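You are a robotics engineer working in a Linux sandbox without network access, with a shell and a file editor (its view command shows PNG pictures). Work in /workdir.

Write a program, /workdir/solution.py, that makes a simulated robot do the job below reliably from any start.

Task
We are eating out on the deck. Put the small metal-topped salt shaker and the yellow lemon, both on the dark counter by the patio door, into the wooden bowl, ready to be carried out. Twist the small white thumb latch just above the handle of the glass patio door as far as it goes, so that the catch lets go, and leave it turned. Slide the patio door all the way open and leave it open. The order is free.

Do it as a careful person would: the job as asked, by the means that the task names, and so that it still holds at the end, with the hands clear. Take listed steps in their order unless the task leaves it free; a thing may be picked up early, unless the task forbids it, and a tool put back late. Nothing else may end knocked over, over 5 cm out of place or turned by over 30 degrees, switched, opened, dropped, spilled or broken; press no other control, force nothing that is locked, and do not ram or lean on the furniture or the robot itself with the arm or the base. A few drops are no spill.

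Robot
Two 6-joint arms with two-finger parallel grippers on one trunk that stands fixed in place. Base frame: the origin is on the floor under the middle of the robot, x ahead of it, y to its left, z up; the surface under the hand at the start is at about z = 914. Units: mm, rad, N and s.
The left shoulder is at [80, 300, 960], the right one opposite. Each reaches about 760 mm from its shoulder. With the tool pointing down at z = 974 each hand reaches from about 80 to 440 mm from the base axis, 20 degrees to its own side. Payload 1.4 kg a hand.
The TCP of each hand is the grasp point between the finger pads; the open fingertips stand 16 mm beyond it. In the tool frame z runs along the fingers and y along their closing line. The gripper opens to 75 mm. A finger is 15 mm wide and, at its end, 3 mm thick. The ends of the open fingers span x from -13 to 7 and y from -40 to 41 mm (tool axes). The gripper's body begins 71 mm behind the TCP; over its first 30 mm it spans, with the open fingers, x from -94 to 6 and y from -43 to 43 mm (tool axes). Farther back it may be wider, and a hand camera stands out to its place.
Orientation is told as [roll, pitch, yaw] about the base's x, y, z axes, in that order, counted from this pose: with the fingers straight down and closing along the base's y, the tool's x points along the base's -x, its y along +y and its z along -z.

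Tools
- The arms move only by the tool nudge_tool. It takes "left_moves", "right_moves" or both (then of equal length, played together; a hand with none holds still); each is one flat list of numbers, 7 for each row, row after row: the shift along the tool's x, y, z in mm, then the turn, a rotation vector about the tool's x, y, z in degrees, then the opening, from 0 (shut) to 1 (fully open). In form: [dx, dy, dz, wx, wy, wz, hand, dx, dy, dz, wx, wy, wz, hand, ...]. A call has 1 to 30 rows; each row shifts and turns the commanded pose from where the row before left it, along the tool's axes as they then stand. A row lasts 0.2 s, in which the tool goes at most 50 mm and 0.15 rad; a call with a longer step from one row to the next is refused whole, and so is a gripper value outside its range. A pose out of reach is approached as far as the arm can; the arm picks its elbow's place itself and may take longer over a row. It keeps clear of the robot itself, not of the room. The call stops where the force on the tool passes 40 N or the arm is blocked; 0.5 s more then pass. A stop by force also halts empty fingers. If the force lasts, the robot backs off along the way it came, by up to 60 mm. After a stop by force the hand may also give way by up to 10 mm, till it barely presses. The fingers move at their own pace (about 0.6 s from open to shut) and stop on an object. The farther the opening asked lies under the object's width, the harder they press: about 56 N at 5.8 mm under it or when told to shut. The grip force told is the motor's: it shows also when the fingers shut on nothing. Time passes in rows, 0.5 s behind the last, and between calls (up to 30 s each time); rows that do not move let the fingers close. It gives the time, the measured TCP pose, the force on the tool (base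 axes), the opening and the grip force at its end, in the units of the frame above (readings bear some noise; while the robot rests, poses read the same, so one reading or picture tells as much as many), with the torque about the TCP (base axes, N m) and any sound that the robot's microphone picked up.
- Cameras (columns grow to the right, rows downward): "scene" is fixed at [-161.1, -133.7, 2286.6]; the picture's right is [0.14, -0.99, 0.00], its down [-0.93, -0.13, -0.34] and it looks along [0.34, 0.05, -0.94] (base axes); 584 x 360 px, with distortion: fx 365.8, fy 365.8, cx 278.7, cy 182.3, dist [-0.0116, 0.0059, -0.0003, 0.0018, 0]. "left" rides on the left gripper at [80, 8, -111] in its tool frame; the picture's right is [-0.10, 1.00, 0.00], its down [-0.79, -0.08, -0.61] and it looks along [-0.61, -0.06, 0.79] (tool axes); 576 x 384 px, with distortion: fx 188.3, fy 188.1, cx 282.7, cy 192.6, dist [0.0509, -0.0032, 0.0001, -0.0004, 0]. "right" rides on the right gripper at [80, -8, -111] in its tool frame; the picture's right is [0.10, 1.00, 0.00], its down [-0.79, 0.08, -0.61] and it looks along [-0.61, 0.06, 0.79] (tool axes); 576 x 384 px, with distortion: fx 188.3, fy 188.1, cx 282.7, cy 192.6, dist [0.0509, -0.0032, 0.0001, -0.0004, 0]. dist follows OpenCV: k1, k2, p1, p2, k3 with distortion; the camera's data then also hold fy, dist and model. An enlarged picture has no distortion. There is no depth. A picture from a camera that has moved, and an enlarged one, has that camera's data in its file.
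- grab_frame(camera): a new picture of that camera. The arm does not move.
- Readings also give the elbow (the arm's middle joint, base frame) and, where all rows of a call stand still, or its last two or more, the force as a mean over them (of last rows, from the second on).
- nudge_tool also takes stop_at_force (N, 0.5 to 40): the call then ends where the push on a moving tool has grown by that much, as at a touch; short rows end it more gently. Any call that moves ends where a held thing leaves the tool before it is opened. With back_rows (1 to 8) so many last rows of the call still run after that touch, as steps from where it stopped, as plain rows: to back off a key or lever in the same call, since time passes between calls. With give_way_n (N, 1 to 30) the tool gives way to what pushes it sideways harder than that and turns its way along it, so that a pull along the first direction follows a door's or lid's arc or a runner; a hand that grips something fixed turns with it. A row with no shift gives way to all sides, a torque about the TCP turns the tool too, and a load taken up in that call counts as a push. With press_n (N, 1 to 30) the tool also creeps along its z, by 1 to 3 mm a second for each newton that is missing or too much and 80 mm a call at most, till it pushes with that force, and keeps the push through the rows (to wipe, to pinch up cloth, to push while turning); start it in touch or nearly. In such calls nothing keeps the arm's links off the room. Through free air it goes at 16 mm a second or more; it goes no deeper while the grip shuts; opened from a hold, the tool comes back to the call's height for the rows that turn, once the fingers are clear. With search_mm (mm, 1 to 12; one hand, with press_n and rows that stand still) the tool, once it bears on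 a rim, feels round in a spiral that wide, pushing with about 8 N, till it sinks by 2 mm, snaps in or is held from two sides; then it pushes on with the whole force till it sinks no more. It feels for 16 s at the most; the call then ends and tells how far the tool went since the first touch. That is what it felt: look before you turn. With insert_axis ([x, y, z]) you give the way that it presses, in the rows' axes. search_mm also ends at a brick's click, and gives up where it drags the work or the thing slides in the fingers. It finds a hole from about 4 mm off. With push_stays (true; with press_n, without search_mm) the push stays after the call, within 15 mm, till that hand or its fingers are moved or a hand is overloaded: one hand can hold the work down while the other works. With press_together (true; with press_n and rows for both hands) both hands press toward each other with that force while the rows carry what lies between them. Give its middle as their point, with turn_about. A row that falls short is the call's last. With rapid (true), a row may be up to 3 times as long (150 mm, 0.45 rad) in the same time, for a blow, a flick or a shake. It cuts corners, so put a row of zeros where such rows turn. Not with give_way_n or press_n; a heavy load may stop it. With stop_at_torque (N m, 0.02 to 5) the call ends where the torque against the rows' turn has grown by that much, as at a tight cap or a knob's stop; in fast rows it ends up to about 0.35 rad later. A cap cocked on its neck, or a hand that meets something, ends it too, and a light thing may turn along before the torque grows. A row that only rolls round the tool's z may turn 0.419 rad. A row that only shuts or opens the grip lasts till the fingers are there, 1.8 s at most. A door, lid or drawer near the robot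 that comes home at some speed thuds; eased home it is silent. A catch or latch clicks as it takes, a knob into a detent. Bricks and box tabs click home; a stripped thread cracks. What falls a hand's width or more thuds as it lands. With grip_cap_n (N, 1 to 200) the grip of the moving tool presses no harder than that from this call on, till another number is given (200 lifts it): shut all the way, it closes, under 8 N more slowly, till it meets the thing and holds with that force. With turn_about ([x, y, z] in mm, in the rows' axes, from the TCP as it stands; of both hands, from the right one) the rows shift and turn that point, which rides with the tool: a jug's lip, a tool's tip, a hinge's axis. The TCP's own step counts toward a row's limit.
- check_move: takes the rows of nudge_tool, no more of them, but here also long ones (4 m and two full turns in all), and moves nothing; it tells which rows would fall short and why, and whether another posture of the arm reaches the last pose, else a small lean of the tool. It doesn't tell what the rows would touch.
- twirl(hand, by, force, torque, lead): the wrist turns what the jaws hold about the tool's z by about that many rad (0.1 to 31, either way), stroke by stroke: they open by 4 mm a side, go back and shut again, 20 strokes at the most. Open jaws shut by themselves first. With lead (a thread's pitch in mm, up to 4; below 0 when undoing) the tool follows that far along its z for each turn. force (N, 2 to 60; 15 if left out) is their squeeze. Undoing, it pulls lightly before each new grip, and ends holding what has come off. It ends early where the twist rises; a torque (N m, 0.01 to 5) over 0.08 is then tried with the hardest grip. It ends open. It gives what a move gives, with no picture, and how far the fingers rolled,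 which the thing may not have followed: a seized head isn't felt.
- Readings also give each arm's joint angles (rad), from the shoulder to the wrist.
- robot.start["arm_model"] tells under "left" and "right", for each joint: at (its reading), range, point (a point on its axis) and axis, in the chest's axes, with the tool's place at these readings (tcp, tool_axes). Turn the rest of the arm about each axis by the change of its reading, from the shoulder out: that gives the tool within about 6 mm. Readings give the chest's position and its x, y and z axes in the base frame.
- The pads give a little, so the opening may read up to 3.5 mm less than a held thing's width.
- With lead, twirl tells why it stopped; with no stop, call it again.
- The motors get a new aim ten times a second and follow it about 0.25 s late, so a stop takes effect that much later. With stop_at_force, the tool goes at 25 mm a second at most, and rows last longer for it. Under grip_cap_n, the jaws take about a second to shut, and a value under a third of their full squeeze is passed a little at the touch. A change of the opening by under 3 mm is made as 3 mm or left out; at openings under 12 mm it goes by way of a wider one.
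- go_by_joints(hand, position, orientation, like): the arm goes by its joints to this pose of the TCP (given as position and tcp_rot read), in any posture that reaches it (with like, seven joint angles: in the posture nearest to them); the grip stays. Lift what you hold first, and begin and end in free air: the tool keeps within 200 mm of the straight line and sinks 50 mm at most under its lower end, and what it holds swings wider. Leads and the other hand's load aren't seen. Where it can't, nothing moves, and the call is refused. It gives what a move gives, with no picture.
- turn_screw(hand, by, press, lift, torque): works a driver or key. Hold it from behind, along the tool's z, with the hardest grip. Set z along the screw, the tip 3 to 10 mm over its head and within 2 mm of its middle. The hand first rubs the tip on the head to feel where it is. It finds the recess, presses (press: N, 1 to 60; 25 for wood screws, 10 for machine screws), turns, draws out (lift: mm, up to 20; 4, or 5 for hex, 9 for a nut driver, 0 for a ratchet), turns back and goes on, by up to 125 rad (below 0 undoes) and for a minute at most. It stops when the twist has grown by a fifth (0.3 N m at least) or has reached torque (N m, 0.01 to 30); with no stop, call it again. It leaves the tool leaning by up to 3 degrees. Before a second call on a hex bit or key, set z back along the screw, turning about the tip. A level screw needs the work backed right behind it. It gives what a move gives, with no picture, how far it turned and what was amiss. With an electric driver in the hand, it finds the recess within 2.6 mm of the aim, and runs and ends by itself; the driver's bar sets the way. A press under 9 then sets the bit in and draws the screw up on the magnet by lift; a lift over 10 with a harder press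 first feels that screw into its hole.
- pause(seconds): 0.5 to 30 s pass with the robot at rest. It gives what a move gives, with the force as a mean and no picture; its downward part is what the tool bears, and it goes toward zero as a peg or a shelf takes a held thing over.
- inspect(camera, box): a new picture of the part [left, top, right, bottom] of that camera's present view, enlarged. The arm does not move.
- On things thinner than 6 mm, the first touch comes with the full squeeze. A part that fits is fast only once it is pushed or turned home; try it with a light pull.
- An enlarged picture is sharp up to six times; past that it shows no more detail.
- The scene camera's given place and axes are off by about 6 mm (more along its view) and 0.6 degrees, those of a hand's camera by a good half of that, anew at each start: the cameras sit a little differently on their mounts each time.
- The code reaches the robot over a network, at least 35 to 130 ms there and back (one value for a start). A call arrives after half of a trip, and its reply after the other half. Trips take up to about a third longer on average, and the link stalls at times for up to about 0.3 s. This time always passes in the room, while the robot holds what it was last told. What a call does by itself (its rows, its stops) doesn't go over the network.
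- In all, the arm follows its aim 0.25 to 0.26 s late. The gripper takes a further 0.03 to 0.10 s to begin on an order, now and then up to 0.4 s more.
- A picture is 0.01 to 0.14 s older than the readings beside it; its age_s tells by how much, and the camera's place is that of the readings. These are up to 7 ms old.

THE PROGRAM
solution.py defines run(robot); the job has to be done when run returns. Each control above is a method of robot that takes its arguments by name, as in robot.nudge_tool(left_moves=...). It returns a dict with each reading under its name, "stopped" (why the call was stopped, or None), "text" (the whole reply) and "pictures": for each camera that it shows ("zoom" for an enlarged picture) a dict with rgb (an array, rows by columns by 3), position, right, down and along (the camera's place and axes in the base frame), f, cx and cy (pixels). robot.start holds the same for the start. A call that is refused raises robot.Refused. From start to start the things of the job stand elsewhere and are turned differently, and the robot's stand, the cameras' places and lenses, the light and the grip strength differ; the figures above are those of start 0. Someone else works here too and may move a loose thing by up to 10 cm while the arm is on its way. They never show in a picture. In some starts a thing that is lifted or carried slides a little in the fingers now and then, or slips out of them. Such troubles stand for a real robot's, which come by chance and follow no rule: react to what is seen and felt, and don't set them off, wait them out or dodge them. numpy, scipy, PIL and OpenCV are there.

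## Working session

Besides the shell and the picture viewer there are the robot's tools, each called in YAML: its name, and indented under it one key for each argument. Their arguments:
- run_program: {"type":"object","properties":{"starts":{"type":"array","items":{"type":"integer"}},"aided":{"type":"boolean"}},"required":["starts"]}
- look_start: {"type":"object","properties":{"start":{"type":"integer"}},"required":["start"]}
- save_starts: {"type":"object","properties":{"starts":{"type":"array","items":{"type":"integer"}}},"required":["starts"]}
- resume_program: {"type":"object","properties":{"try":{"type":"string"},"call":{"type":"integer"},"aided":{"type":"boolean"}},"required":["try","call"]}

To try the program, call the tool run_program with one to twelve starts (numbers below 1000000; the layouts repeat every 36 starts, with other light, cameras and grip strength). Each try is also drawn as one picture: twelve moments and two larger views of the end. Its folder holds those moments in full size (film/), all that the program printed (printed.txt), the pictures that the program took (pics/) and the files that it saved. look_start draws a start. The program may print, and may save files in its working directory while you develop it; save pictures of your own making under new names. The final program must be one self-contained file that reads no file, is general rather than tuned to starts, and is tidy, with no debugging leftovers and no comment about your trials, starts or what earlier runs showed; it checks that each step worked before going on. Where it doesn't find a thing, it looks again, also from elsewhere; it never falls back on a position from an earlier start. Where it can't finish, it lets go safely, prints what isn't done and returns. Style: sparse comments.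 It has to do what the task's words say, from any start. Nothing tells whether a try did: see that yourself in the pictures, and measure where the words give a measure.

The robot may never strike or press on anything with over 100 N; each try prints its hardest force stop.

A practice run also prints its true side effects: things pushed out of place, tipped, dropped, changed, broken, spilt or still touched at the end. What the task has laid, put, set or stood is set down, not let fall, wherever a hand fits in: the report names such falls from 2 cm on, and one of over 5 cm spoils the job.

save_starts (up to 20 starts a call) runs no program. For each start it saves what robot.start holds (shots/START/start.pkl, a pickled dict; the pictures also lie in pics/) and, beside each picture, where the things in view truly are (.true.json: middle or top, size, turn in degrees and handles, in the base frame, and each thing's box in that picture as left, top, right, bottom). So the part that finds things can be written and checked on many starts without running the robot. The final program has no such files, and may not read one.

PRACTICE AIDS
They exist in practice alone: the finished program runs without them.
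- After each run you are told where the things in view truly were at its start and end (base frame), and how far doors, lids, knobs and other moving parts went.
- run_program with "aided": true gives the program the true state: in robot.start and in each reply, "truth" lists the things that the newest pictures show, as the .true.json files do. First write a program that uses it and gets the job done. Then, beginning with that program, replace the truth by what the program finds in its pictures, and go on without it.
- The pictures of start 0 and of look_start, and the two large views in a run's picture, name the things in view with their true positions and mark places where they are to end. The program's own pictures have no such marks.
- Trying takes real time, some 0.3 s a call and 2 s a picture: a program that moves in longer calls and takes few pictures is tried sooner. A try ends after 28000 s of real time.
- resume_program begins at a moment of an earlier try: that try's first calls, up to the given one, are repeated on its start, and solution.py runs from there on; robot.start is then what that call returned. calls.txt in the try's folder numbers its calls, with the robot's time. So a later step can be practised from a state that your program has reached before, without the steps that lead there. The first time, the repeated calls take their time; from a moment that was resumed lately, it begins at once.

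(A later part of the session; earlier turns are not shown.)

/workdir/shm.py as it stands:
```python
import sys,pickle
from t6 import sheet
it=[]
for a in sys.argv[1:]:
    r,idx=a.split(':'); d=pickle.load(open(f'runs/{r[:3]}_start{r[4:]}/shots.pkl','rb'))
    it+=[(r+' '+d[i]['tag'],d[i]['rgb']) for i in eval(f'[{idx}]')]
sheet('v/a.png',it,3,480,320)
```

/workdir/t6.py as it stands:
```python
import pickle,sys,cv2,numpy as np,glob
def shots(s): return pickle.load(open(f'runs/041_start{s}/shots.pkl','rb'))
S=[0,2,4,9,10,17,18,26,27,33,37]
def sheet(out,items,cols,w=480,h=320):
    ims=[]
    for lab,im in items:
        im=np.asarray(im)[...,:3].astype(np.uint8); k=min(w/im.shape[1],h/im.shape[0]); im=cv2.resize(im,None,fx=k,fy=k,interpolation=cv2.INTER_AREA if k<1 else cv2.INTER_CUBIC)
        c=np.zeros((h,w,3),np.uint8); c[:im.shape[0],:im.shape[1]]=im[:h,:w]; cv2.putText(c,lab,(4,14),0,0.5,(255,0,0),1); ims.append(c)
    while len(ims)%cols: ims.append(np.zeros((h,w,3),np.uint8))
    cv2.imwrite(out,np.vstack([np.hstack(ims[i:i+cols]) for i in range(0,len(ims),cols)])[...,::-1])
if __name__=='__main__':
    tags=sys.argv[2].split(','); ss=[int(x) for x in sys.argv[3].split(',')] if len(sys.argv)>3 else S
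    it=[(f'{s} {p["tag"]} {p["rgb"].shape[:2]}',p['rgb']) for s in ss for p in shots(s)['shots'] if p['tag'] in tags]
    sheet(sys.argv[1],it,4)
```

run_program:
  starts: [170,1025,1044]

```text
start 170: the program ran to its end; ended at 7 s after 4 calls; force stops 0; side effects: patio door was not taken as far as it goes; picture: runs/056_start170/film.png
truly, at the start (base frame, mm): salt shaker middle [329.0, -541.0, 958.0], turned -6.0 degrees; wooden bowl middle [45.0, -655.0, 970.0], turned -54.0 degrees; lemon middle [258.0, -688.0, 942.0], turned -133.0 degrees; patio door latch middle [571.0, -102.0, 1132.0], turned to -0.0 degrees (shut 0.0, open 50.0); patio door middle [598.0, 297.0, 993.0], slid to 0.0 (shut 0.0, open 740.0)
truly, at the end (base frame, mm): salt shaker middle [329.0, -541.0, 958.0], turned -6.0 degrees; wooden bowl middle [45.0, -655.0, 970.0], turned -54.0 degrees; lemon middle [258.0, -688.0, 942.0], turned -133.0 degrees; patio door latch middle [571.0, -102.0, 1132.0], turned to -0.0 degrees (shut 0.0, open 50.0); patio door middle [598.0, 297.0, 993.0], slid to 0.0 (shut 0.0, open 740.0)
truly, parts that move: patio door latch turns from 0 (shut) to 50 (open) degrees: -0 at the start, -0 to -0 on the way, -0 at the end; patio door slides from 0 (shut) to 740 (open) mm: 0 at the start, 0 to 0 on the way, 0 at the end
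t 6.5 stops 0

start 1025: the program ran to its end; ended at 6 s after 4 calls; force stops 0; side effects: patio door was not taken as far as it goes; picture: runs/056_start1025/film.png
truly, at the start (base frame, mm): salt shaker middle [601.0, -99.0, 958.0], turned 49.0 degrees; wooden bowl middle [515.0, -315.0, 970.0], turned -28.0 degrees; lemon middle [723.0, -201.0, 942.0], turned -114.0 degrees; patio door latch middle [546.0, 402.0, 1132.0], turned to -0.0 degrees (shut 0.0, open 50.0); patio door middle [283.0, 704.0, 993.0], slid to 0.0 (shut 0.0, open 740.0)
truly, at the end (base frame, mm): salt shaker middle [601.0, -99.0, 958.0], turned 49.0 degrees; wooden bowl middle [515.0, -315.0, 970.0], turned -28.0 degrees; lemon middle [723.0, -201.0, 942.0], turned -114.0 degrees; patio door latch middle [546.0, 402.0, 1132.0], turned to -0.0 degrees (shut 0.0, open 50.0); patio door middle [283.0, 704.0, 993.0], slid to 0.0 (shut 0.0, open 740.0)
truly, parts that move: patio door latch turns from 0 (shut) to 50 (open) degrees: -0 at the start, -0 to -0 on the way, -0 at the end; patio door slides from 0 (shut) to 740 (open) mm: 0 at the start, 0 to 0 on the way, 0 at the end
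t 5.7 stops 0

start 1044: the program ran to its end; ended at 7 s after 4 calls; force stops 0; side effects: patio door was not taken as far as it goes; picture: runs/056_start1044/film.png
truly, at the start (base frame, mm): salt shaker middle [359.0, -577.0, 958.0], turned -38.0 degrees; wooden bowl middle [131.0, -691.0, 970.0], turned 84.0 degrees; lemon middle [406.0, -753.0, 942.0], turned -28.0 degrees; patio door latch middle [621.0, -102.0, 1132.0], turned to -0.0 degrees (shut 0.0, open 50.0); patio door middle [648.0, 297.0, 993.0], slid to 0.0 (shut 0.0, open 740.0); tumbler middle [300.0, -818.0, 960.0], turned -90.0 degrees
truly, at the end (base frame, mm): salt shaker middle [359.0, -577.0, 958.0], turned -38.0 degrees; wooden bowl middle [131.0, -691.0, 970.0], turned 84.0 degrees; lemon middle [406.0, -753.0, 942.0], turned -28.0 degrees; patio door latch middle [621.0, -102.0, 1132.0], turned to -0.0 degrees (shut 0.0, open 50.0); patio door middle [648.0, 297.0, 993.0], slid to 0.0 (shut 0.0, open 740.0)
truly, parts that move: patio door latch turns from 0 (shut) to 50 (open) degrees: -0 at the start, -0 to -0 on the way, -0 at the end; patio door slides from 0 (shut) to 740 (open) mm: 0 at the start, 0 to 0 on the way, 0 at the end
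t 6.5 stops 0
```

```bash
cd /workdir; python3 shm.py 056_170:3,4 056_1025:3,4 056_1044:3,4
```

```text
(no output)
```

View /workdir/v/a.png

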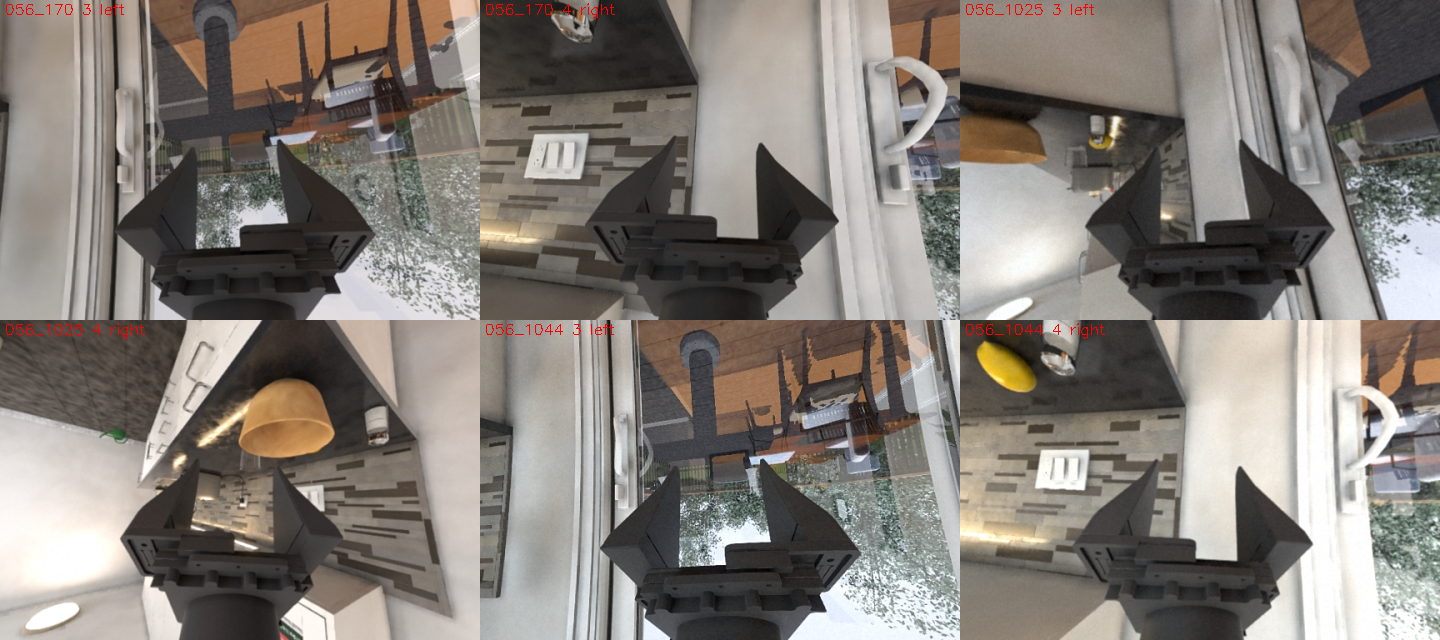

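```bash
cd /workdir && wc -l src/*.py && cat src/a_arm.py
```

```text
   199 src/a_arm.py
   203 src/b_plan.py
   133 src/b_plan_old.py
   112 src/c2_things.py
   230 src/c3_counter.py
    55 src/c4_hardware.py
   114 src/c_see.py
    98 src/c_see_edges.py
   247 src/d_door.py
   161 src/d_door_aided.py
   147 src/d_door_old.py
    19 src/dbg.py
    38 src/e_main.py
    28 src/x1.py
    27 src/x10.py
    26 src/x11.py
    17 src/x12.py
    22 src/x13.py
    50 src/x14.py
     6 src/x15.py
    10 src/x16.py
    17 src/x17.py
    23 src/x18.py
     8 src/x19.py
    21 src/x2.py
    39 src/x3.py
    11 src/x4.py
    36 src/x5.py
    20 src/x6.py
    22 src/x7.py
    23 src/x8.py
    26 src/x9.py
    88 src/x_base.py
  2276 total
"""Put the salt shaker and the lemon into the bowl, undo the latch and slide the patio door open."""
import contextlib
import itertools
import warnings

import cv2
import numpy as np
from scipy.ndimage import map_coordinates
from scipy.spatial.transform import Rotation

X, Y, Z = np.eye(3)
FINGERS_DOWN = np.diag([-1.0, 1.0, -1.0])
FULL_OPENING, FINGERTIP = 75.0, 16.0

# Arm geometry (mm, rad); joints: turn, shoulder, elbow, wrist pitch, wrist yaw, roll.
HIP, UPPER, FORE, BEND, LINK, HAND, CRANK = 20.0, 264.0, 252.24, 0.24018, 74.0, 166.3, 44.0
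LOW = np.array([-2.58, -1.535, 0.035, -1.535, -1.535, -2.059])
HIGH = np.array([2.58, 2.059, 3.054, 1.535, 1.535, 2.059])
STIFFNESS = np.array([80.0, 80.0, 80.0, 10.0, 10.0, 10.0])
MOST_LEAD = np.array([0.04, 0.05, 0.05, 0.1, 0.1, 0.1])
UP = np.array([0, -0.22, 0, 0, 0, 0])
CABINET_CORNER = np.array([-360.0, -500.0, 1370.0])


class Failed(Exception):
    """A step could not be done."""


def turn(vector):
    return Rotation.from_rotvec(vector).as_matrix()


def turn_between(start, end):
    return Rotation.from_matrix(start.T @ end).as_rotvec()


def norm(vector):
    return np.linalg.norm(vector, axis=-1)


def tool(heading, tilt, roll=0.0):
    """Tool axes for fingers tilted up from straight down towards a heading (degrees)."""
    angles = np.stack(np.broadcast_arrays(heading, np.negative(tilt), np.negative(roll)), -1)
    return Rotation.from_euler('ZYZ', angles, degrees=True).as_matrix() @ FINGERS_DOWN


class Arm:
    """One arm: its readings, its kinematics and the pose it was last told to hold."""

    def __init__(self, robot, side):
        self.robot, self.side = robot, side
        self.sign = 1 if side == 'right' else -1
        self.base = np.array([60.0, -300.0 * self.sign, 960.0])
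        self.read(robot.start)
        self.aim = self.p, self.R
        self.grip, self.room = FULL_OPENING, None

    def read(self, reply):
        def get(name):
            return np.array(reply[f'{self.side}_{name}'], float)

        self.p = get('position')
        self.R = Rotation.from_euler('xyz', get('tcp_rot')).as_matrix() @ FINGERS_DOWN
        q, s = get('joint angles'), self.sign
        self.q = np.array([s * q[0], q[1], q[3], q[4], s * (np.pi / 2 - q[5]), s * q[6]])
        self.force, self.torque = get('ft_force'), get('torque')
        self.opening = float(get('opening'))
        self.stopped, self.text = reply.get('stopped'), reply.get('text', '')

    def ik(self, p, R):
        """Joint angles for TCP poses; NaN where out of reach."""
        x, z = R[..., 0], R[..., 2]
        wrist = p - HAND * z - CRANK * x - self.base
        heading = np.arctan2(wrist[..., 1], wrist[..., 0])
        c, s = np.cos(heading), np.sin(heading)
        yaw = np.arcsin(np.clip(c * z[..., 1] - s * z[..., 0], -1, 1))
        pitch = np.arctan2(-z[..., 2], c * z[..., 0] + s * z[..., 1])
        out = norm(wrist[..., :2]) - HIP - LINK * np.cos(pitch)
        up = wrist[..., 2] + LINK * np.sin(pitch)
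        span = np.hypot(out, up)
        with np.errstate(invalid='ignore'):
            shoulder = np.arctan2(out, up) - np.arccos((UPPER**2 + span**2 - FORE**2) / (2 * UPPER * span))
            elbow = np.pi + BEND - np.arccos((UPPER**2 + FORE**2 - span**2) / (2 * UPPER * FORE))
        under = np.stack([-np.sin(pitch) * c, -np.sin(pitch) * s, -np.cos(pitch)], -1)
        roll = np.arctan2(-(R[..., 1] * under).sum(-1), (x * under).sum(-1))
        return np.stack([heading, shoulder, elbow, pitch - shoulder - elbow + np.pi / 2, yaw, roll], -1)

    def fk(self, q):
        heading, shoulder, elbow, bend, yaw, roll = q
        pitch, fore = shoulder + elbow + bend - np.pi / 2, shoulder + elbow - np.pi / 2 - BEND
        out = HIP + UPPER * np.sin(shoulder) + FORE * np.cos(fore) + LINK * np.cos(pitch)
        up = UPPER * np.cos(shoulder) - FORE * np.sin(fore) - LINK * np.sin(pitch)
        R = Rotation.from_euler('ZYZ', [heading, pitch, yaw]).as_matrix() @ turn(np.pi / 2 * Y) @ turn(roll * Z)
        return self.base + [out * np.cos(heading), out * np.sin(heading), up] + R @ [CRANK, 0, HAND], R

    def headroom(self, q):
        """How far the wrist, the arm's highest part, stays from the wall cabinet over the counter."""
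        heading, shoulder, fore = q[..., 0], q[..., 1], q[..., 1] + q[..., 2] - BEND
        out, up = HIP + UPPER * np.sin(shoulder) + FORE * np.sin(fore), UPPER * np.cos(shoulder) + FORE * np.cos(fore)
        wrist = self.room.local(self.base + np.stack([out * np.cos(heading), out * np.sin(heading), up], -1))
        return norm(np.maximum((CABINET_CORNER - wrist) * [1, -1, 1], 0)) - 50

    def reaches(self, p, R, margin=0.04):
        q = self.ik(p, R)
        return np.all((q > LOW + margin) & (q < HIGH - margin), axis=-1) & (q[..., 2] > 0.55) & (self.headroom(q) > 25)

    def play(self, poses=(), grip=None, hold=0, **options):
        """Lead the aim through the poses, a row each, then keep it still for some rows."""
        if grip is not None:
            self.grip = float(np.clip(grip, 0, FULL_OPENING))
        poses = list(poses)
        poses += [poses[-1] if poses else self.aim] * hold
        for first in range(0, len(poses), 30):
            rows, way = [], [self.aim, *poses[first:first + 30]]
            for (p0, R0), (p, R) in zip(way, way[1:]):
                rows += [*(R0.T @ (p - p0)), *np.degrees(turn_between(R0, R)), self.grip / FULL_OPENING]
            try:
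                self.read(self.robot.nudge_tool(**{f'{self.side}_moves': np.round(rows, 6).tolist()}, **options))
            except self.robot.Refused as refusal:
                raise Failed(f'a move was refused ({refusal})') from refusal
            self.aim = (self.p, self.R) if self.stopped or 'press_n' in options else way[-1]
            if self.stopped:
                return False
        return True

    def line(self, p, R=None, step=25.0, **options):
        p0, R0 = self.aim
        twist = turn_between(R0, R0 if R is None else R)
        rows = int(np.ceil(max(norm(p - p0) / step, norm(twist) / 0.1, 1)))
        return self.play([(p0 + (p - p0) * k / rows, R0 @ turn(twist * k / rows)) for k in range(1, rows + 1)], **options)

    def joint_path(self, start, end, step):
        """Poses along a straight line in joint space, close enough together to be rows."""
        if not np.isfinite(end - start).all():
            raise Failed('a pose is out of reach')
        for rows in itertools.count(1):
            poses = [self.fk(q) for q in np.linspace(start, end, rows + 1)]
            if all(norm(p - p0) < step and norm(turn_between(R0, R)) < max(0.13, step / 330)
                   for (p0, R0), (p, R) in zip(poses, poses[1:])):
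                return poses[1:]

    def through(self, postures, step=40.0, **options):
        postures = [self.ik(*self.aim), *postures]
        return self.play([pose for a, b in zip(postures, postures[1:]) for pose in self.joint_path(a, b, step)], **options)

    def settle(self, p, R, tries=3, step=15.0):
        """Go to a nearby pose, aiming off by as much as friction and load keep the joints back."""
        goal, lead = self.ik(p, R), 0.5 * (self.ik(*self.aim) - self.q)
        for _ in range(tries):
            lead = np.clip(lead, -MOST_LEAD, MOST_LEAD)
            if not self.through([np.clip(goal + lead, LOW + 0.01, HIGH - 0.01)], step):
                return False
            log('  settle', self.R.T @ (self.p - p), (1000 * lead).round(), (1000 * (goal - self.q)).round())
            if norm(self.R.T @ (self.p - p) / [4, 2.2, 4]) < 1:
                break
            lead += 0.7 * (goal - self.q)
        return True

    def view(self):
        return View(keep(self.robot.grab_frame(camera=self.side), self.side))

    def sync(self):
        """Make the robot's commanded pose exactly the aim; for free air only."""
        p, R = self.aim
        q, s = self.ik(p, R), self.sign
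        with warnings.catch_warnings():
            warnings.simplefilter('ignore')
            angles = Rotation.from_matrix(R @ FINGERS_DOWN).as_euler('xyz')
        like = [s * q[0], q[1], 0, q[2], q[3], np.pi / 2 - s * q[4], s * q[5]]
        with contextlib.suppress(self.robot.Refused):
            self.read(self.robot.go_by_joints(hand=self.side, position=p.tolist(), orientation=angles.tolist(),
                                              like=[float(v) for v in like]))

    def give(self, q, at):
        """How far each soft joint's aim must lead it, per newton that the hand exerts at a point."""
        p, R = self.fk(q)
        moved = [self.fk(q + step) for step in np.eye(6) * 1e-4]
        levers = np.array([p1 + R1 @ R.T @ (at - p) - at for p1, R1 in moved]) / 1e-4
        return levers / 1000 / STIFFNESS[:, None]

    def folded(self, heading):
        """A drawn-in posture, in which the arm can swing round above the counter and clear of the walls."""
        a = np.radians(heading)
        return self.ik(self.base + [290 * np.cos(a), 290 * np.sin(a), 180], tool(heading, 45))


class Room:
    """The door's frame: origin on the floor under the latch, x into the door, y the way it opens."""

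    def __init__(self, origin, heading):
        self.origin, self.heading = np.array(origin, float), heading
        self.axes = turn(np.radians(heading) * Z)
        self.into, self.along = self.axes[:, 0], self.axes[:, 1]

    def at(self, points):
        return self.origin + np.asarray(points, float) @ self.axes.T

    def local(self, points):
        return (np.asarray(points, float) - self.origin) @ self.axes
```

```bash
cd /workdir && cat src/b_plan.py src/c_see.py
```

```text
COUNTER = 914.0
BOWL_FLOOR, BOWL_RIM = 8.0, 111.0
BOWL_WALL = np.array([[0, 7], [36, 7], [53, 16], [66, 35], [85, 108.0]])
BALLS = {'lemon': [(-26, 16), (-11, 26), (0, 29), (11, 26), (26, 16)], 'shaker': [(-26, 21), (0, 21), (26, 18)]}


def hand_balls(arm, opening):
    """The hand as balls in the tool's frame: x, y, z and radius."""
    balls = []
    for z, heel in [(15, -6), (0, -19), (-15, -29), (-30, -44), (-43, -59), (-55, -92), (-67, -92)]:
        inner, outer = opening / 2 + 1, opening / 2 + 2 + (16 - z) * 0.27
        for side in (-1, 1):
            balls += [[5, side * outer, z, 1], [heel / 2, side * outer, z, 1], [heel, side * inner, z, 1]]
    balls += [[x, y, z, 10] for x in (-84, -44, -4) for y in (-33, 0, 33) for z in (-81, -95)]
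    balls += [[-44, 0, -120, 34], [-44, 0, -166, 46], [5, 0, -120, 14], [30, 0, -120, 12], [55, 0, -120, 12]]
    return np.array(balls + [[80, -8 * arm.sign, -118, 22]], float)


class Thing:
    """The lemon, the shaker, the bowl or the drinking glass: its middle and its axis."""

    def __init__(self, kind, middle, axis):
        self.kind, self.middle, self.axis = kind, np.array(middle, float), np.array(axis, float)

    @classmethod
    def resting(cls, kind, place, level, axis):
        thing = cls(kind, place, axis)
        thing.middle[2] = level + thing.height()
        return thing

    def upright(self):
        return self.axis[2] > 0.7

    def height(self):
        """How high its middle lies over what it rests on."""
        return {'lemon': 28.5, 'shaker': 44.0 if self.upright() else 20.0, 'bowl': BOWL_RIM / 2, 'glass': 46.0}[self.kind]

    def hold(self):
        return self.middle + 11 * Z * (self.kind == 'shaker' and self.upright())

    def balls(self):
        return np.array([[*(self.middle + at * self.axis), radius] for at, radius in BALLS[self.kind]])

    def distance(self, points):
        offset = points - self.middle
        if self.kind == 'bowl':
            spot = np.stack([norm(offset[..., :2]), offset[..., 2] + BOWL_RIM / 2], -1)[..., None, :] - BOWL_WALL[:-1]
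            edges = np.diff(BOWL_WALL, axis=0)
            share = np.clip((spot * edges).sum(-1) / (edges**2).sum(-1), 0, 1)
            return norm(spot - share[..., None] * edges).min(-1) - 4
        if self.kind == 'glass':
            return np.maximum(norm(offset[..., :2]) - 48, offset[..., 2] - 48)
        balls = self.balls()
        return (norm(points[..., None, :] - balls[:, :3]) - balls[:, 3]).min(-1)


def placed(balls, p, R):
    return p[..., None, :] + np.swapaxes(R @ balls[:, :3].T, -1, -2)


def gap(things, balls, p, R):
    """Least distance from the hand's balls at each pose to the things."""
    points = placed(balls, p, R)
    return np.min([np.full(p.shape[:-1], 99.0)] + [(t.distance(points) - balls[:, 3]).min(-1) for t in things], axis=0)


def room_gap(room, level, balls, p, R):
    """Least distance to the counter and its back wall."""
    x, _, z = np.moveaxis(room.local(placed(balls, p, R)), -1, 0)
    return (np.minimum(z - level, -55 - x) - balls[:, 3]).min(-1)


def short(have, want):
    return np.maximum(1 - have / want, 0)**2


def strain(arm, p, R):
    """A cost for postures near the joints' ends or at full stretch; infinite out of reach."""
    q = arm.ik(p, R)
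    cost = short(np.minimum(q - LOW, HIGH - q), 0.2).sum(-1) + 2 * short(q[..., 2] - 0.5, 0.4) + 0.1 * (q[..., 4:]**2).sum(-1)
    return np.where(arm.reaches(p, R), cost, np.inf)


def within_reach(arm, p, R):
    """The poses, with the fingers tilted outward as far as it takes to reach them."""
    pivot = np.cross(p - arm.base, Z)
    pivot /= norm(pivot)[..., None]
    for _ in range(20):
        R = turn(0.04 * pivot * ~arm.reaches(p, R, 0.07)[..., None]) @ R
    return p, R


def drawn_back(arm, p, R, distance):
    """The poses from which the hand comes in to these, half from behind and half from above."""
    way = Z - R[..., 2]
    return within_reach(arm, p + distance * way / norm(way)[..., None], R)


def tools(arm, point, tilts, rolls):
    heading = np.degrees(np.arctan2(point[1] - arm.base[1], point[0] - arm.base[0]))
    return tool(*[angles.ravel() for angles in np.meshgrid(heading + np.arange(-96, 97, 8.0), tilts, rolls)])


def best(cost, keep, *arrays):
    order = np.argsort(cost)[:keep]
    order = order[np.isfinite(cost[order])]
    if not len(order):
        raise Failed('it is out of reach')
    return [array[order] for array in (cost, *arrays)]


def plan_grasp(arm, room, thing, others, unlike=(), like=None):
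    """The best pose to grip a thing across its axis, and its cost."""
    R = tools(arm, thing.middle, np.arange(8, 73, 4.0), np.arange(-180, 180, 6.0))
    skew, slope = np.degrees(np.arcsin(np.clip(abs(R[:, :, 1] @ np.array([thing.axis, Z]).T), 0, 1))).T
    lean = np.degrees(np.arctan2(R[:, 2, 0], -R[:, 2, 2]))
    cost = (skew / (14 if thing.kind == 'lemon' else 5))**2 + (slope / 25)**2 + ((lean + 30) / 25)**2
    if like is None:
        cost += sum(2.0 * ((R * other).sum((1, 2)) > 2.8) for other in unlike)
    else:
        cost += 8 * (3 - (R * like).sum((1, 2)))
    cost, R = best(np.where(skew < 42, cost, np.inf), 40000, R)
    R, cost, back = np.tile(R, (2, 1, 1)), np.r_[cost, cost + 0.7], np.repeat([0, 7], len(cost))
    p = thing.hold() + 4 * R[:, :, 0] - back[:, None] * R[:, :, 2]
    cost, p, R = best(cost + strain(arm, p, R), 1200, p, R)
    balls = hand_balls(arm, FULL_OPENING)
    way = [(p, R), drawn_back(arm, p, R, 35), drawn_back(arm, p, R, 70)]
    cost += 12 * short(room_gap(room, thing.middle[2] - thing.height(), balls, p, R), 9) + 0.3 * strain(arm, *way[-1])
    cost += 20 * short(np.min([gap(others, balls, *pose) for pose in way], axis=0), 24)
    sight = np.linspace(placed(balls[-1:], *way[1])[:, 0], thing.middle, 9, axis=1)[:, :-1]
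    cost += sum(np.minimum(2 * short(other.distance(sight).min(-1), 15), 3) for other in others)
    cost, p, R = best(cost, 1, p, R)
    return p[0], R[0], cost[0]


def plan_release(arm, load, standing, bowl, inside, around):
    """The way down into the bowl for a load that is given in the tool's frame: the TCP's places and the tool's axes."""
    floor = bowl.middle + (BOWL_FLOOR - BOWL_RIM / 2) * Z
    R = tools(arm, bowl.middle, np.arange(0, 65, 4.0), np.arange(-90, 91, 6.0))
    R = R if standing else R[::7]
    slope = np.degrees(np.arcsin(np.clip(R[:, 2] @ load.axis, -1, 1)))
    cost = ((90 - slope) / 4)**2 if standing else (slope / 22)**2
    cost, R = best(cost + strain(arm, floor + 45 * Z, R), 150 if standing else 600, R)
    lying = [thing.axis for thing in inside if not thing.upright()]
    beside = np.cross(np.broadcast_to(lying[0], (len(R), 3)), Z) if lying else R[:, :, 1] * [1, 1, 0]
    beside /= norm(beside)[:, None]
    ways = []
    for side in (beside, -beside):
        if standing:
            # Down along the wall, so that the shaker's foot rolls the lemon aside instead of landing on it.
            clear = np.clip(side @ (inside[0].middle - floor) + 55 if inside else 0 * cost, 12, 44)
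            steps = [np.minimum(out, clear)[:, None] * side + (44 + up) * Z for out, up in ((44, 50), (38, 26), (30, 10), (24, 0))]
            ways.append((steps, (clear / 20)**2))
            continue
        for out, lift in [(20, 4), (30, 12), (38, 24), (30, 36)] if inside else [(0, 0), (9, 0), (16, 0), (9, 8)]:
            steps = [out * side + (Thing(load.kind, floor, X).height() + lift + up) * Z for up in (50, 26, 10, 0)]
            squeeze = short(gap([bowl, *inside], load.balls(), floor + steps[-1] - R @ load.middle, R) + 12, 8)
            ways.append((steps, (lift / 6)**2 + 8 * squeeze - 0.15 * min(out, 20)))
    places = np.concatenate([floor + np.stack(steps, 1) - (R @ load.middle)[:, None] for steps, _ in ways])
    cost, R = np.concatenate([cost + extra for _, extra in ways]), np.tile(R, (len(ways), 1, 1))
    hand = hand_balls(arm, arm.opening + 10)
    free = np.minimum(gap([bowl, *inside, *around], hand, places[:, -1], R), gap([bowl], hand, *within_reach(arm, places[:, 0], R)))
    cost += 20 * short(free, 12) + strain(arm, places[:, -1], R)
    _, places, R = best(cost, 1, places, R)
    return places[0], R[0]


def plan_parking(arm, room, load, grasp, others):
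    """A pose to stand the load down on the counter, well away from the other things."""
    p, R = grasp
    middle = p + R @ load.middle
    spots = room.at([[x, y, middle[2]] for x in range(-560, -120, 20) for y in range(-640, -425, 20)])
    (x0, y0, _), (x, y, _) = middle - arm.base, (spots - arm.base).T
    R = turn((np.arctan2(y, x) - np.arctan2(y0, x0))[:, None] * Z) @ R
    p = spots - R @ load.middle
    cost = strain(arm, p, R) + norm(spots - middle) / 150 + 20 * short(gap(others, hand_balls(arm, FULL_OPENING), p, R), 30)
    cost += sum(30 * short(thing.distance(spots), 190 if thing.kind == 'lemon' else 70) for thing in others)
    _, p, R = best(cost, 1, p, R)
    return p[0], R[0]


def route(arm, room, things, p, R, load=None):
    """Go to a pose by the joints, over the things and clear of the walls, by the simplest way that is free."""
    def free(p, R):
        return np.minimum(gap(things, balls, p, R), room_gap(room, COUNTER, balls, p, R))

    def room_left(way):
        stops = np.array([start, *way, goal])
        qs = np.concatenate([np.linspace(a, b, 13)[1:] for a, b in zip(stops, stops[1:])])[:-1]
        ps, Rs = map(np.array, zip(*map(arm.fk, qs)))
        wanted = np.minimum(free(*arm.aim) + 0.15 * norm(ps - arm.aim[0]), free(p, R) + 0.15 * norm(ps - p))
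        return min((free(ps, Rs) - np.minimum(wanted, 35)).min(), 2 * (arm.headroom(qs).min() - 20), -5)

    balls = np.vstack([hand_balls(arm, arm.opening), *([load.balls()] if load else [])])
    start, goal = arm.ik(*arm.aim), arm.ik(p, R)
    if not np.isfinite(goal).all():
        raise Failed('a pose is out of reach')
    drawn_in = [arm.folded(np.degrees(q[0])) for q in (start, goal)]
    ways = [[], [start + UP], [goal + UP], [np.r_[goal[0], start[1:]]], [np.r_[start[0], goal[1:]]], [start + UP, goal + UP],
            [start + 2 * UP, goal + 2 * UP], drawn_in, [start + UP, *drawn_in, goal + UP]]
    return arm.through([*max(ways, key=room_left), goal])


def balanced(rgb):
    """A picture without its colour cast, judged by the nearly grey parts."""
    spots = rgb[::4, ::4].reshape(-1, 3)
    hues = np.log(spots[(spots.min(-1) > 15) & (spots.max(-1) < 245)] + 2)
    hues -= hues.mean(-1, keepdims=True)
    cast = np.zeros(3, np.float32)
    for within in (0.35, 0.2, 0.12):
        cast = np.median(np.vstack([cast, hues[norm(hues - cast) < within]]), axis=0)
    return rgb / np.exp(cast)


class View:
    """A picture and its camera."""

    def __init__(self, picture):
        self.rgb = balanced(np.asarray(picture['rgb'], np.float32)[..., :3])
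        self.size = np.array(self.rgb.shape[1::-1])
        self.position = np.array(picture['position'], float)
        self.axes = np.array([picture[name] for name in ('right', 'down', 'along')], float)
        self.focal = np.array([picture['f'], picture.get('fy') or picture['f']], float)
        self.centre = np.array([picture['cx'], picture['cy']], float)
        self.dist = np.array(picture['dist'] if picture.get('dist') is not None else np.zeros(5), float)

    def pixels(self, points, bent=True):
        """Where points show in the picture; NaN for those behind the camera."""
        seen = (points - self.position) @ self.axes.T
        x, y = np.moveaxis(seen[..., :2] / np.where(seen[..., 2:] > 5, seen[..., 2:], np.nan), -1, 0)
        k1, k2, p1, p2, _ = self.dist * bent
        r2 = np.minimum(x * x + y * y, 6)
        bulge = 1 + k1 * r2 + k2 * r2 * r2
        x, y = x * bulge + 2 * p1 * x * y + p2 * (r2 + 2 * x * x), y * bulge + 2 * p2 * x * y + p1 * (r2 + 2 * y * y)
        return np.stack([x, y], -1) * self.focal + self.centre

    def rays(self, pixels):
        matrix = np.array([[self.focal[0], 0, self.centre[0]], [0, self.focal[1], self.centre[1]], [0, 0, 1]])
        flat = cv2.undistortPoints(np.array(pixels, float).reshape(-1, 1, 2), matrix, self.dist)[:, 0]
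        return np.c_[flat, np.ones(len(flat))] @ self.axes

    def ground(self, pixels, height):
        """The points at a height that these pixels show."""
        rays = self.rays(pixels)
        return self.position + rays * (height - self.position[2]) / rays[:, 2:]


def sample(image, pixels):
    """An image's values at pixels; NaN outside it."""
    spots = np.nan_to_num(pixels, nan=-9)
    return map_coordinates(image, [spots[..., 1], spots[..., 0]], order=1, cval=np.nan)


def climb(score, start, steps, rounds):
    """The best parameters near a start, by ever finer grids."""
    grid = np.stack(np.meshgrid(*[np.arange(-2, 3)] * len(start)), -1).reshape(-1, len(start))
    for fineness in 0.6 ** np.arange(rounds):
        tries = start + grid * steps * fineness
        scores = score(tries)
        start = tries[np.argmax(scores)]
    return start, scores.max()


# Flat surfaces in the door's frame: two opposite corners and their look.
SURFACES = [((-1800, -345, 0), (-30, 1300, 0), 'wood'), ((-1400, -2000, 0), (-600, -345, 0), 'dark'),
            ((-640, -1500, 914), (-25, -374, 914), 'dark'), ((-620, -374, 60), (-25, -374, 890), 'white'),
            ((-10, -376, 0), (-10, -80, 2400), 'white'), ((10, -100, 0), (10, 38, 2400), 'white'),
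            ((12, 38, 0), (12, 720, 110), 'white'), ((-30, -345, 0), (12, 1300, 0), 'white'),
            ((12, 38, 110), (12, 720, 2000), 'glass'), ((-20, -1500, 914), (-20, -376, 1403), 'tiles'),
            ((-360, -497, 1378), (-20, -497, 2400), 'white'), ((-360, -1500, 1378), (-360, -497, 2400), 'white')]


def room_matcher(view, spacing, in_hand):
    """A function that tells how well a picture fits stands of the robot in the room (x, y, the door's heading)."""
    def match(stands):
        axes = turn(np.radians(stands[:, 2:]) * Z)
        eyes, ways = np.float32(view.position @ axes + stands * [1, 1, 0])[:, None], np.float32(rays @ axes)
        nearest, fit = np.full(ways.shape[:2], np.inf, np.float32), np.zeros(ways.shape[:2])
        for low, high, look in SURFACES:
            flat, *others = np.argsort(np.subtract(high, low))
            depth = (low[flat] - eyes[..., flat]) / ways[..., flat]
            hit = (depth > 0) & (depth < nearest)
            for axis in others:
                place = eyes[..., axis] + depth * ways[..., axis]
                hit &= (place > low[axis]) & (place < high[axis])
            nearest, fit = np.where(hit, depth, nearest), np.where(hit, looks[look], fit)
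        return fit.mean(-1)

    columns, rows = np.meshgrid(*[np.arange(spacing // 2, size, spacing) for size in view.size])
    free = (rows < 0.4 * view.size[1]) | (abs(columns / view.size[0] - 0.5) > 0.28) | (not in_hand)
    stand = abs(view.ground(np.c_[columns.ravel(), rows.ravel()], 890)[:, :2] - [20, 0]) < [150, 440]
    free &= ~stand.all(-1).reshape(free.shape) | in_hand
    rays = view.rays(np.c_[columns[free], rows[free]])
    rgb = cv2.GaussianBlur(view.rgb, (0, 0), spacing / 6)[rows[free], columns[free]]
    light = rgb.min(-1) / np.percentile(view.rgb.min(-1), 92)
    wood = np.clip(((rgb[:, 0] - rgb[:, 2]) / (rgb[:, 0] + 40) - 0.15) / 0.15, 0, 1)
    white, dark = np.clip((light - 0.35) / 0.25, 0, 1) * (1 - wood), np.clip((0.55 - light) / 0.2, 0, 1) * (1 - wood)
    looks = {'wood': 2 * wood - 1 + 0.7 * dark, 'white': 2 * white - 1 + 0.3 * dark, 'dark': 1.6 * dark - 1,
             'glass': 0.4 - 1.0 * white, 'tiles': 0.4 - wood - np.clip(light - 0.7, 0, 0.3) * 3}
    return match


def find_room(scene, hands, weight=1.0):
    """The door's frame and the match's worth. The hands' cameras rule out mistakes; the scene camera is the more exact."""
    def scorer(spacing, weight):
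        matchers = [room_matcher(view, spacing, view is not scene) for view in (scene, *hands)]
        return lambda stands: np.average([match(stands) for match in matchers], axis=0, weights=[1] + [weight] * len(hands))

    stands = np.stack(np.meshgrid(np.arange(-850, -420, 50.0), np.arange(-100, 330, 50.0), np.arange(-90, 91, 6.0)), -1).reshape(-1, 3)
    rough = np.concatenate(list(map(scorer(20, weight), np.array_split(stands, 20))))
    stand, score = max((climb(scorer(14, weight), stand, [20, 20, 2.4], 2) for stand in stands[np.argsort(-rough)[:4]]), key=lambda fit: fit[1])
    stand, _ = climb(scorer(5, FINE), stand, [14, 14, 1.6], 4)
    find_room.info=stands,rough
    return Room(turn(np.radians(stand[2]) * Z) @ (stand * [-1, -1, 0]), stand[2]), score
FINE=0.15
```

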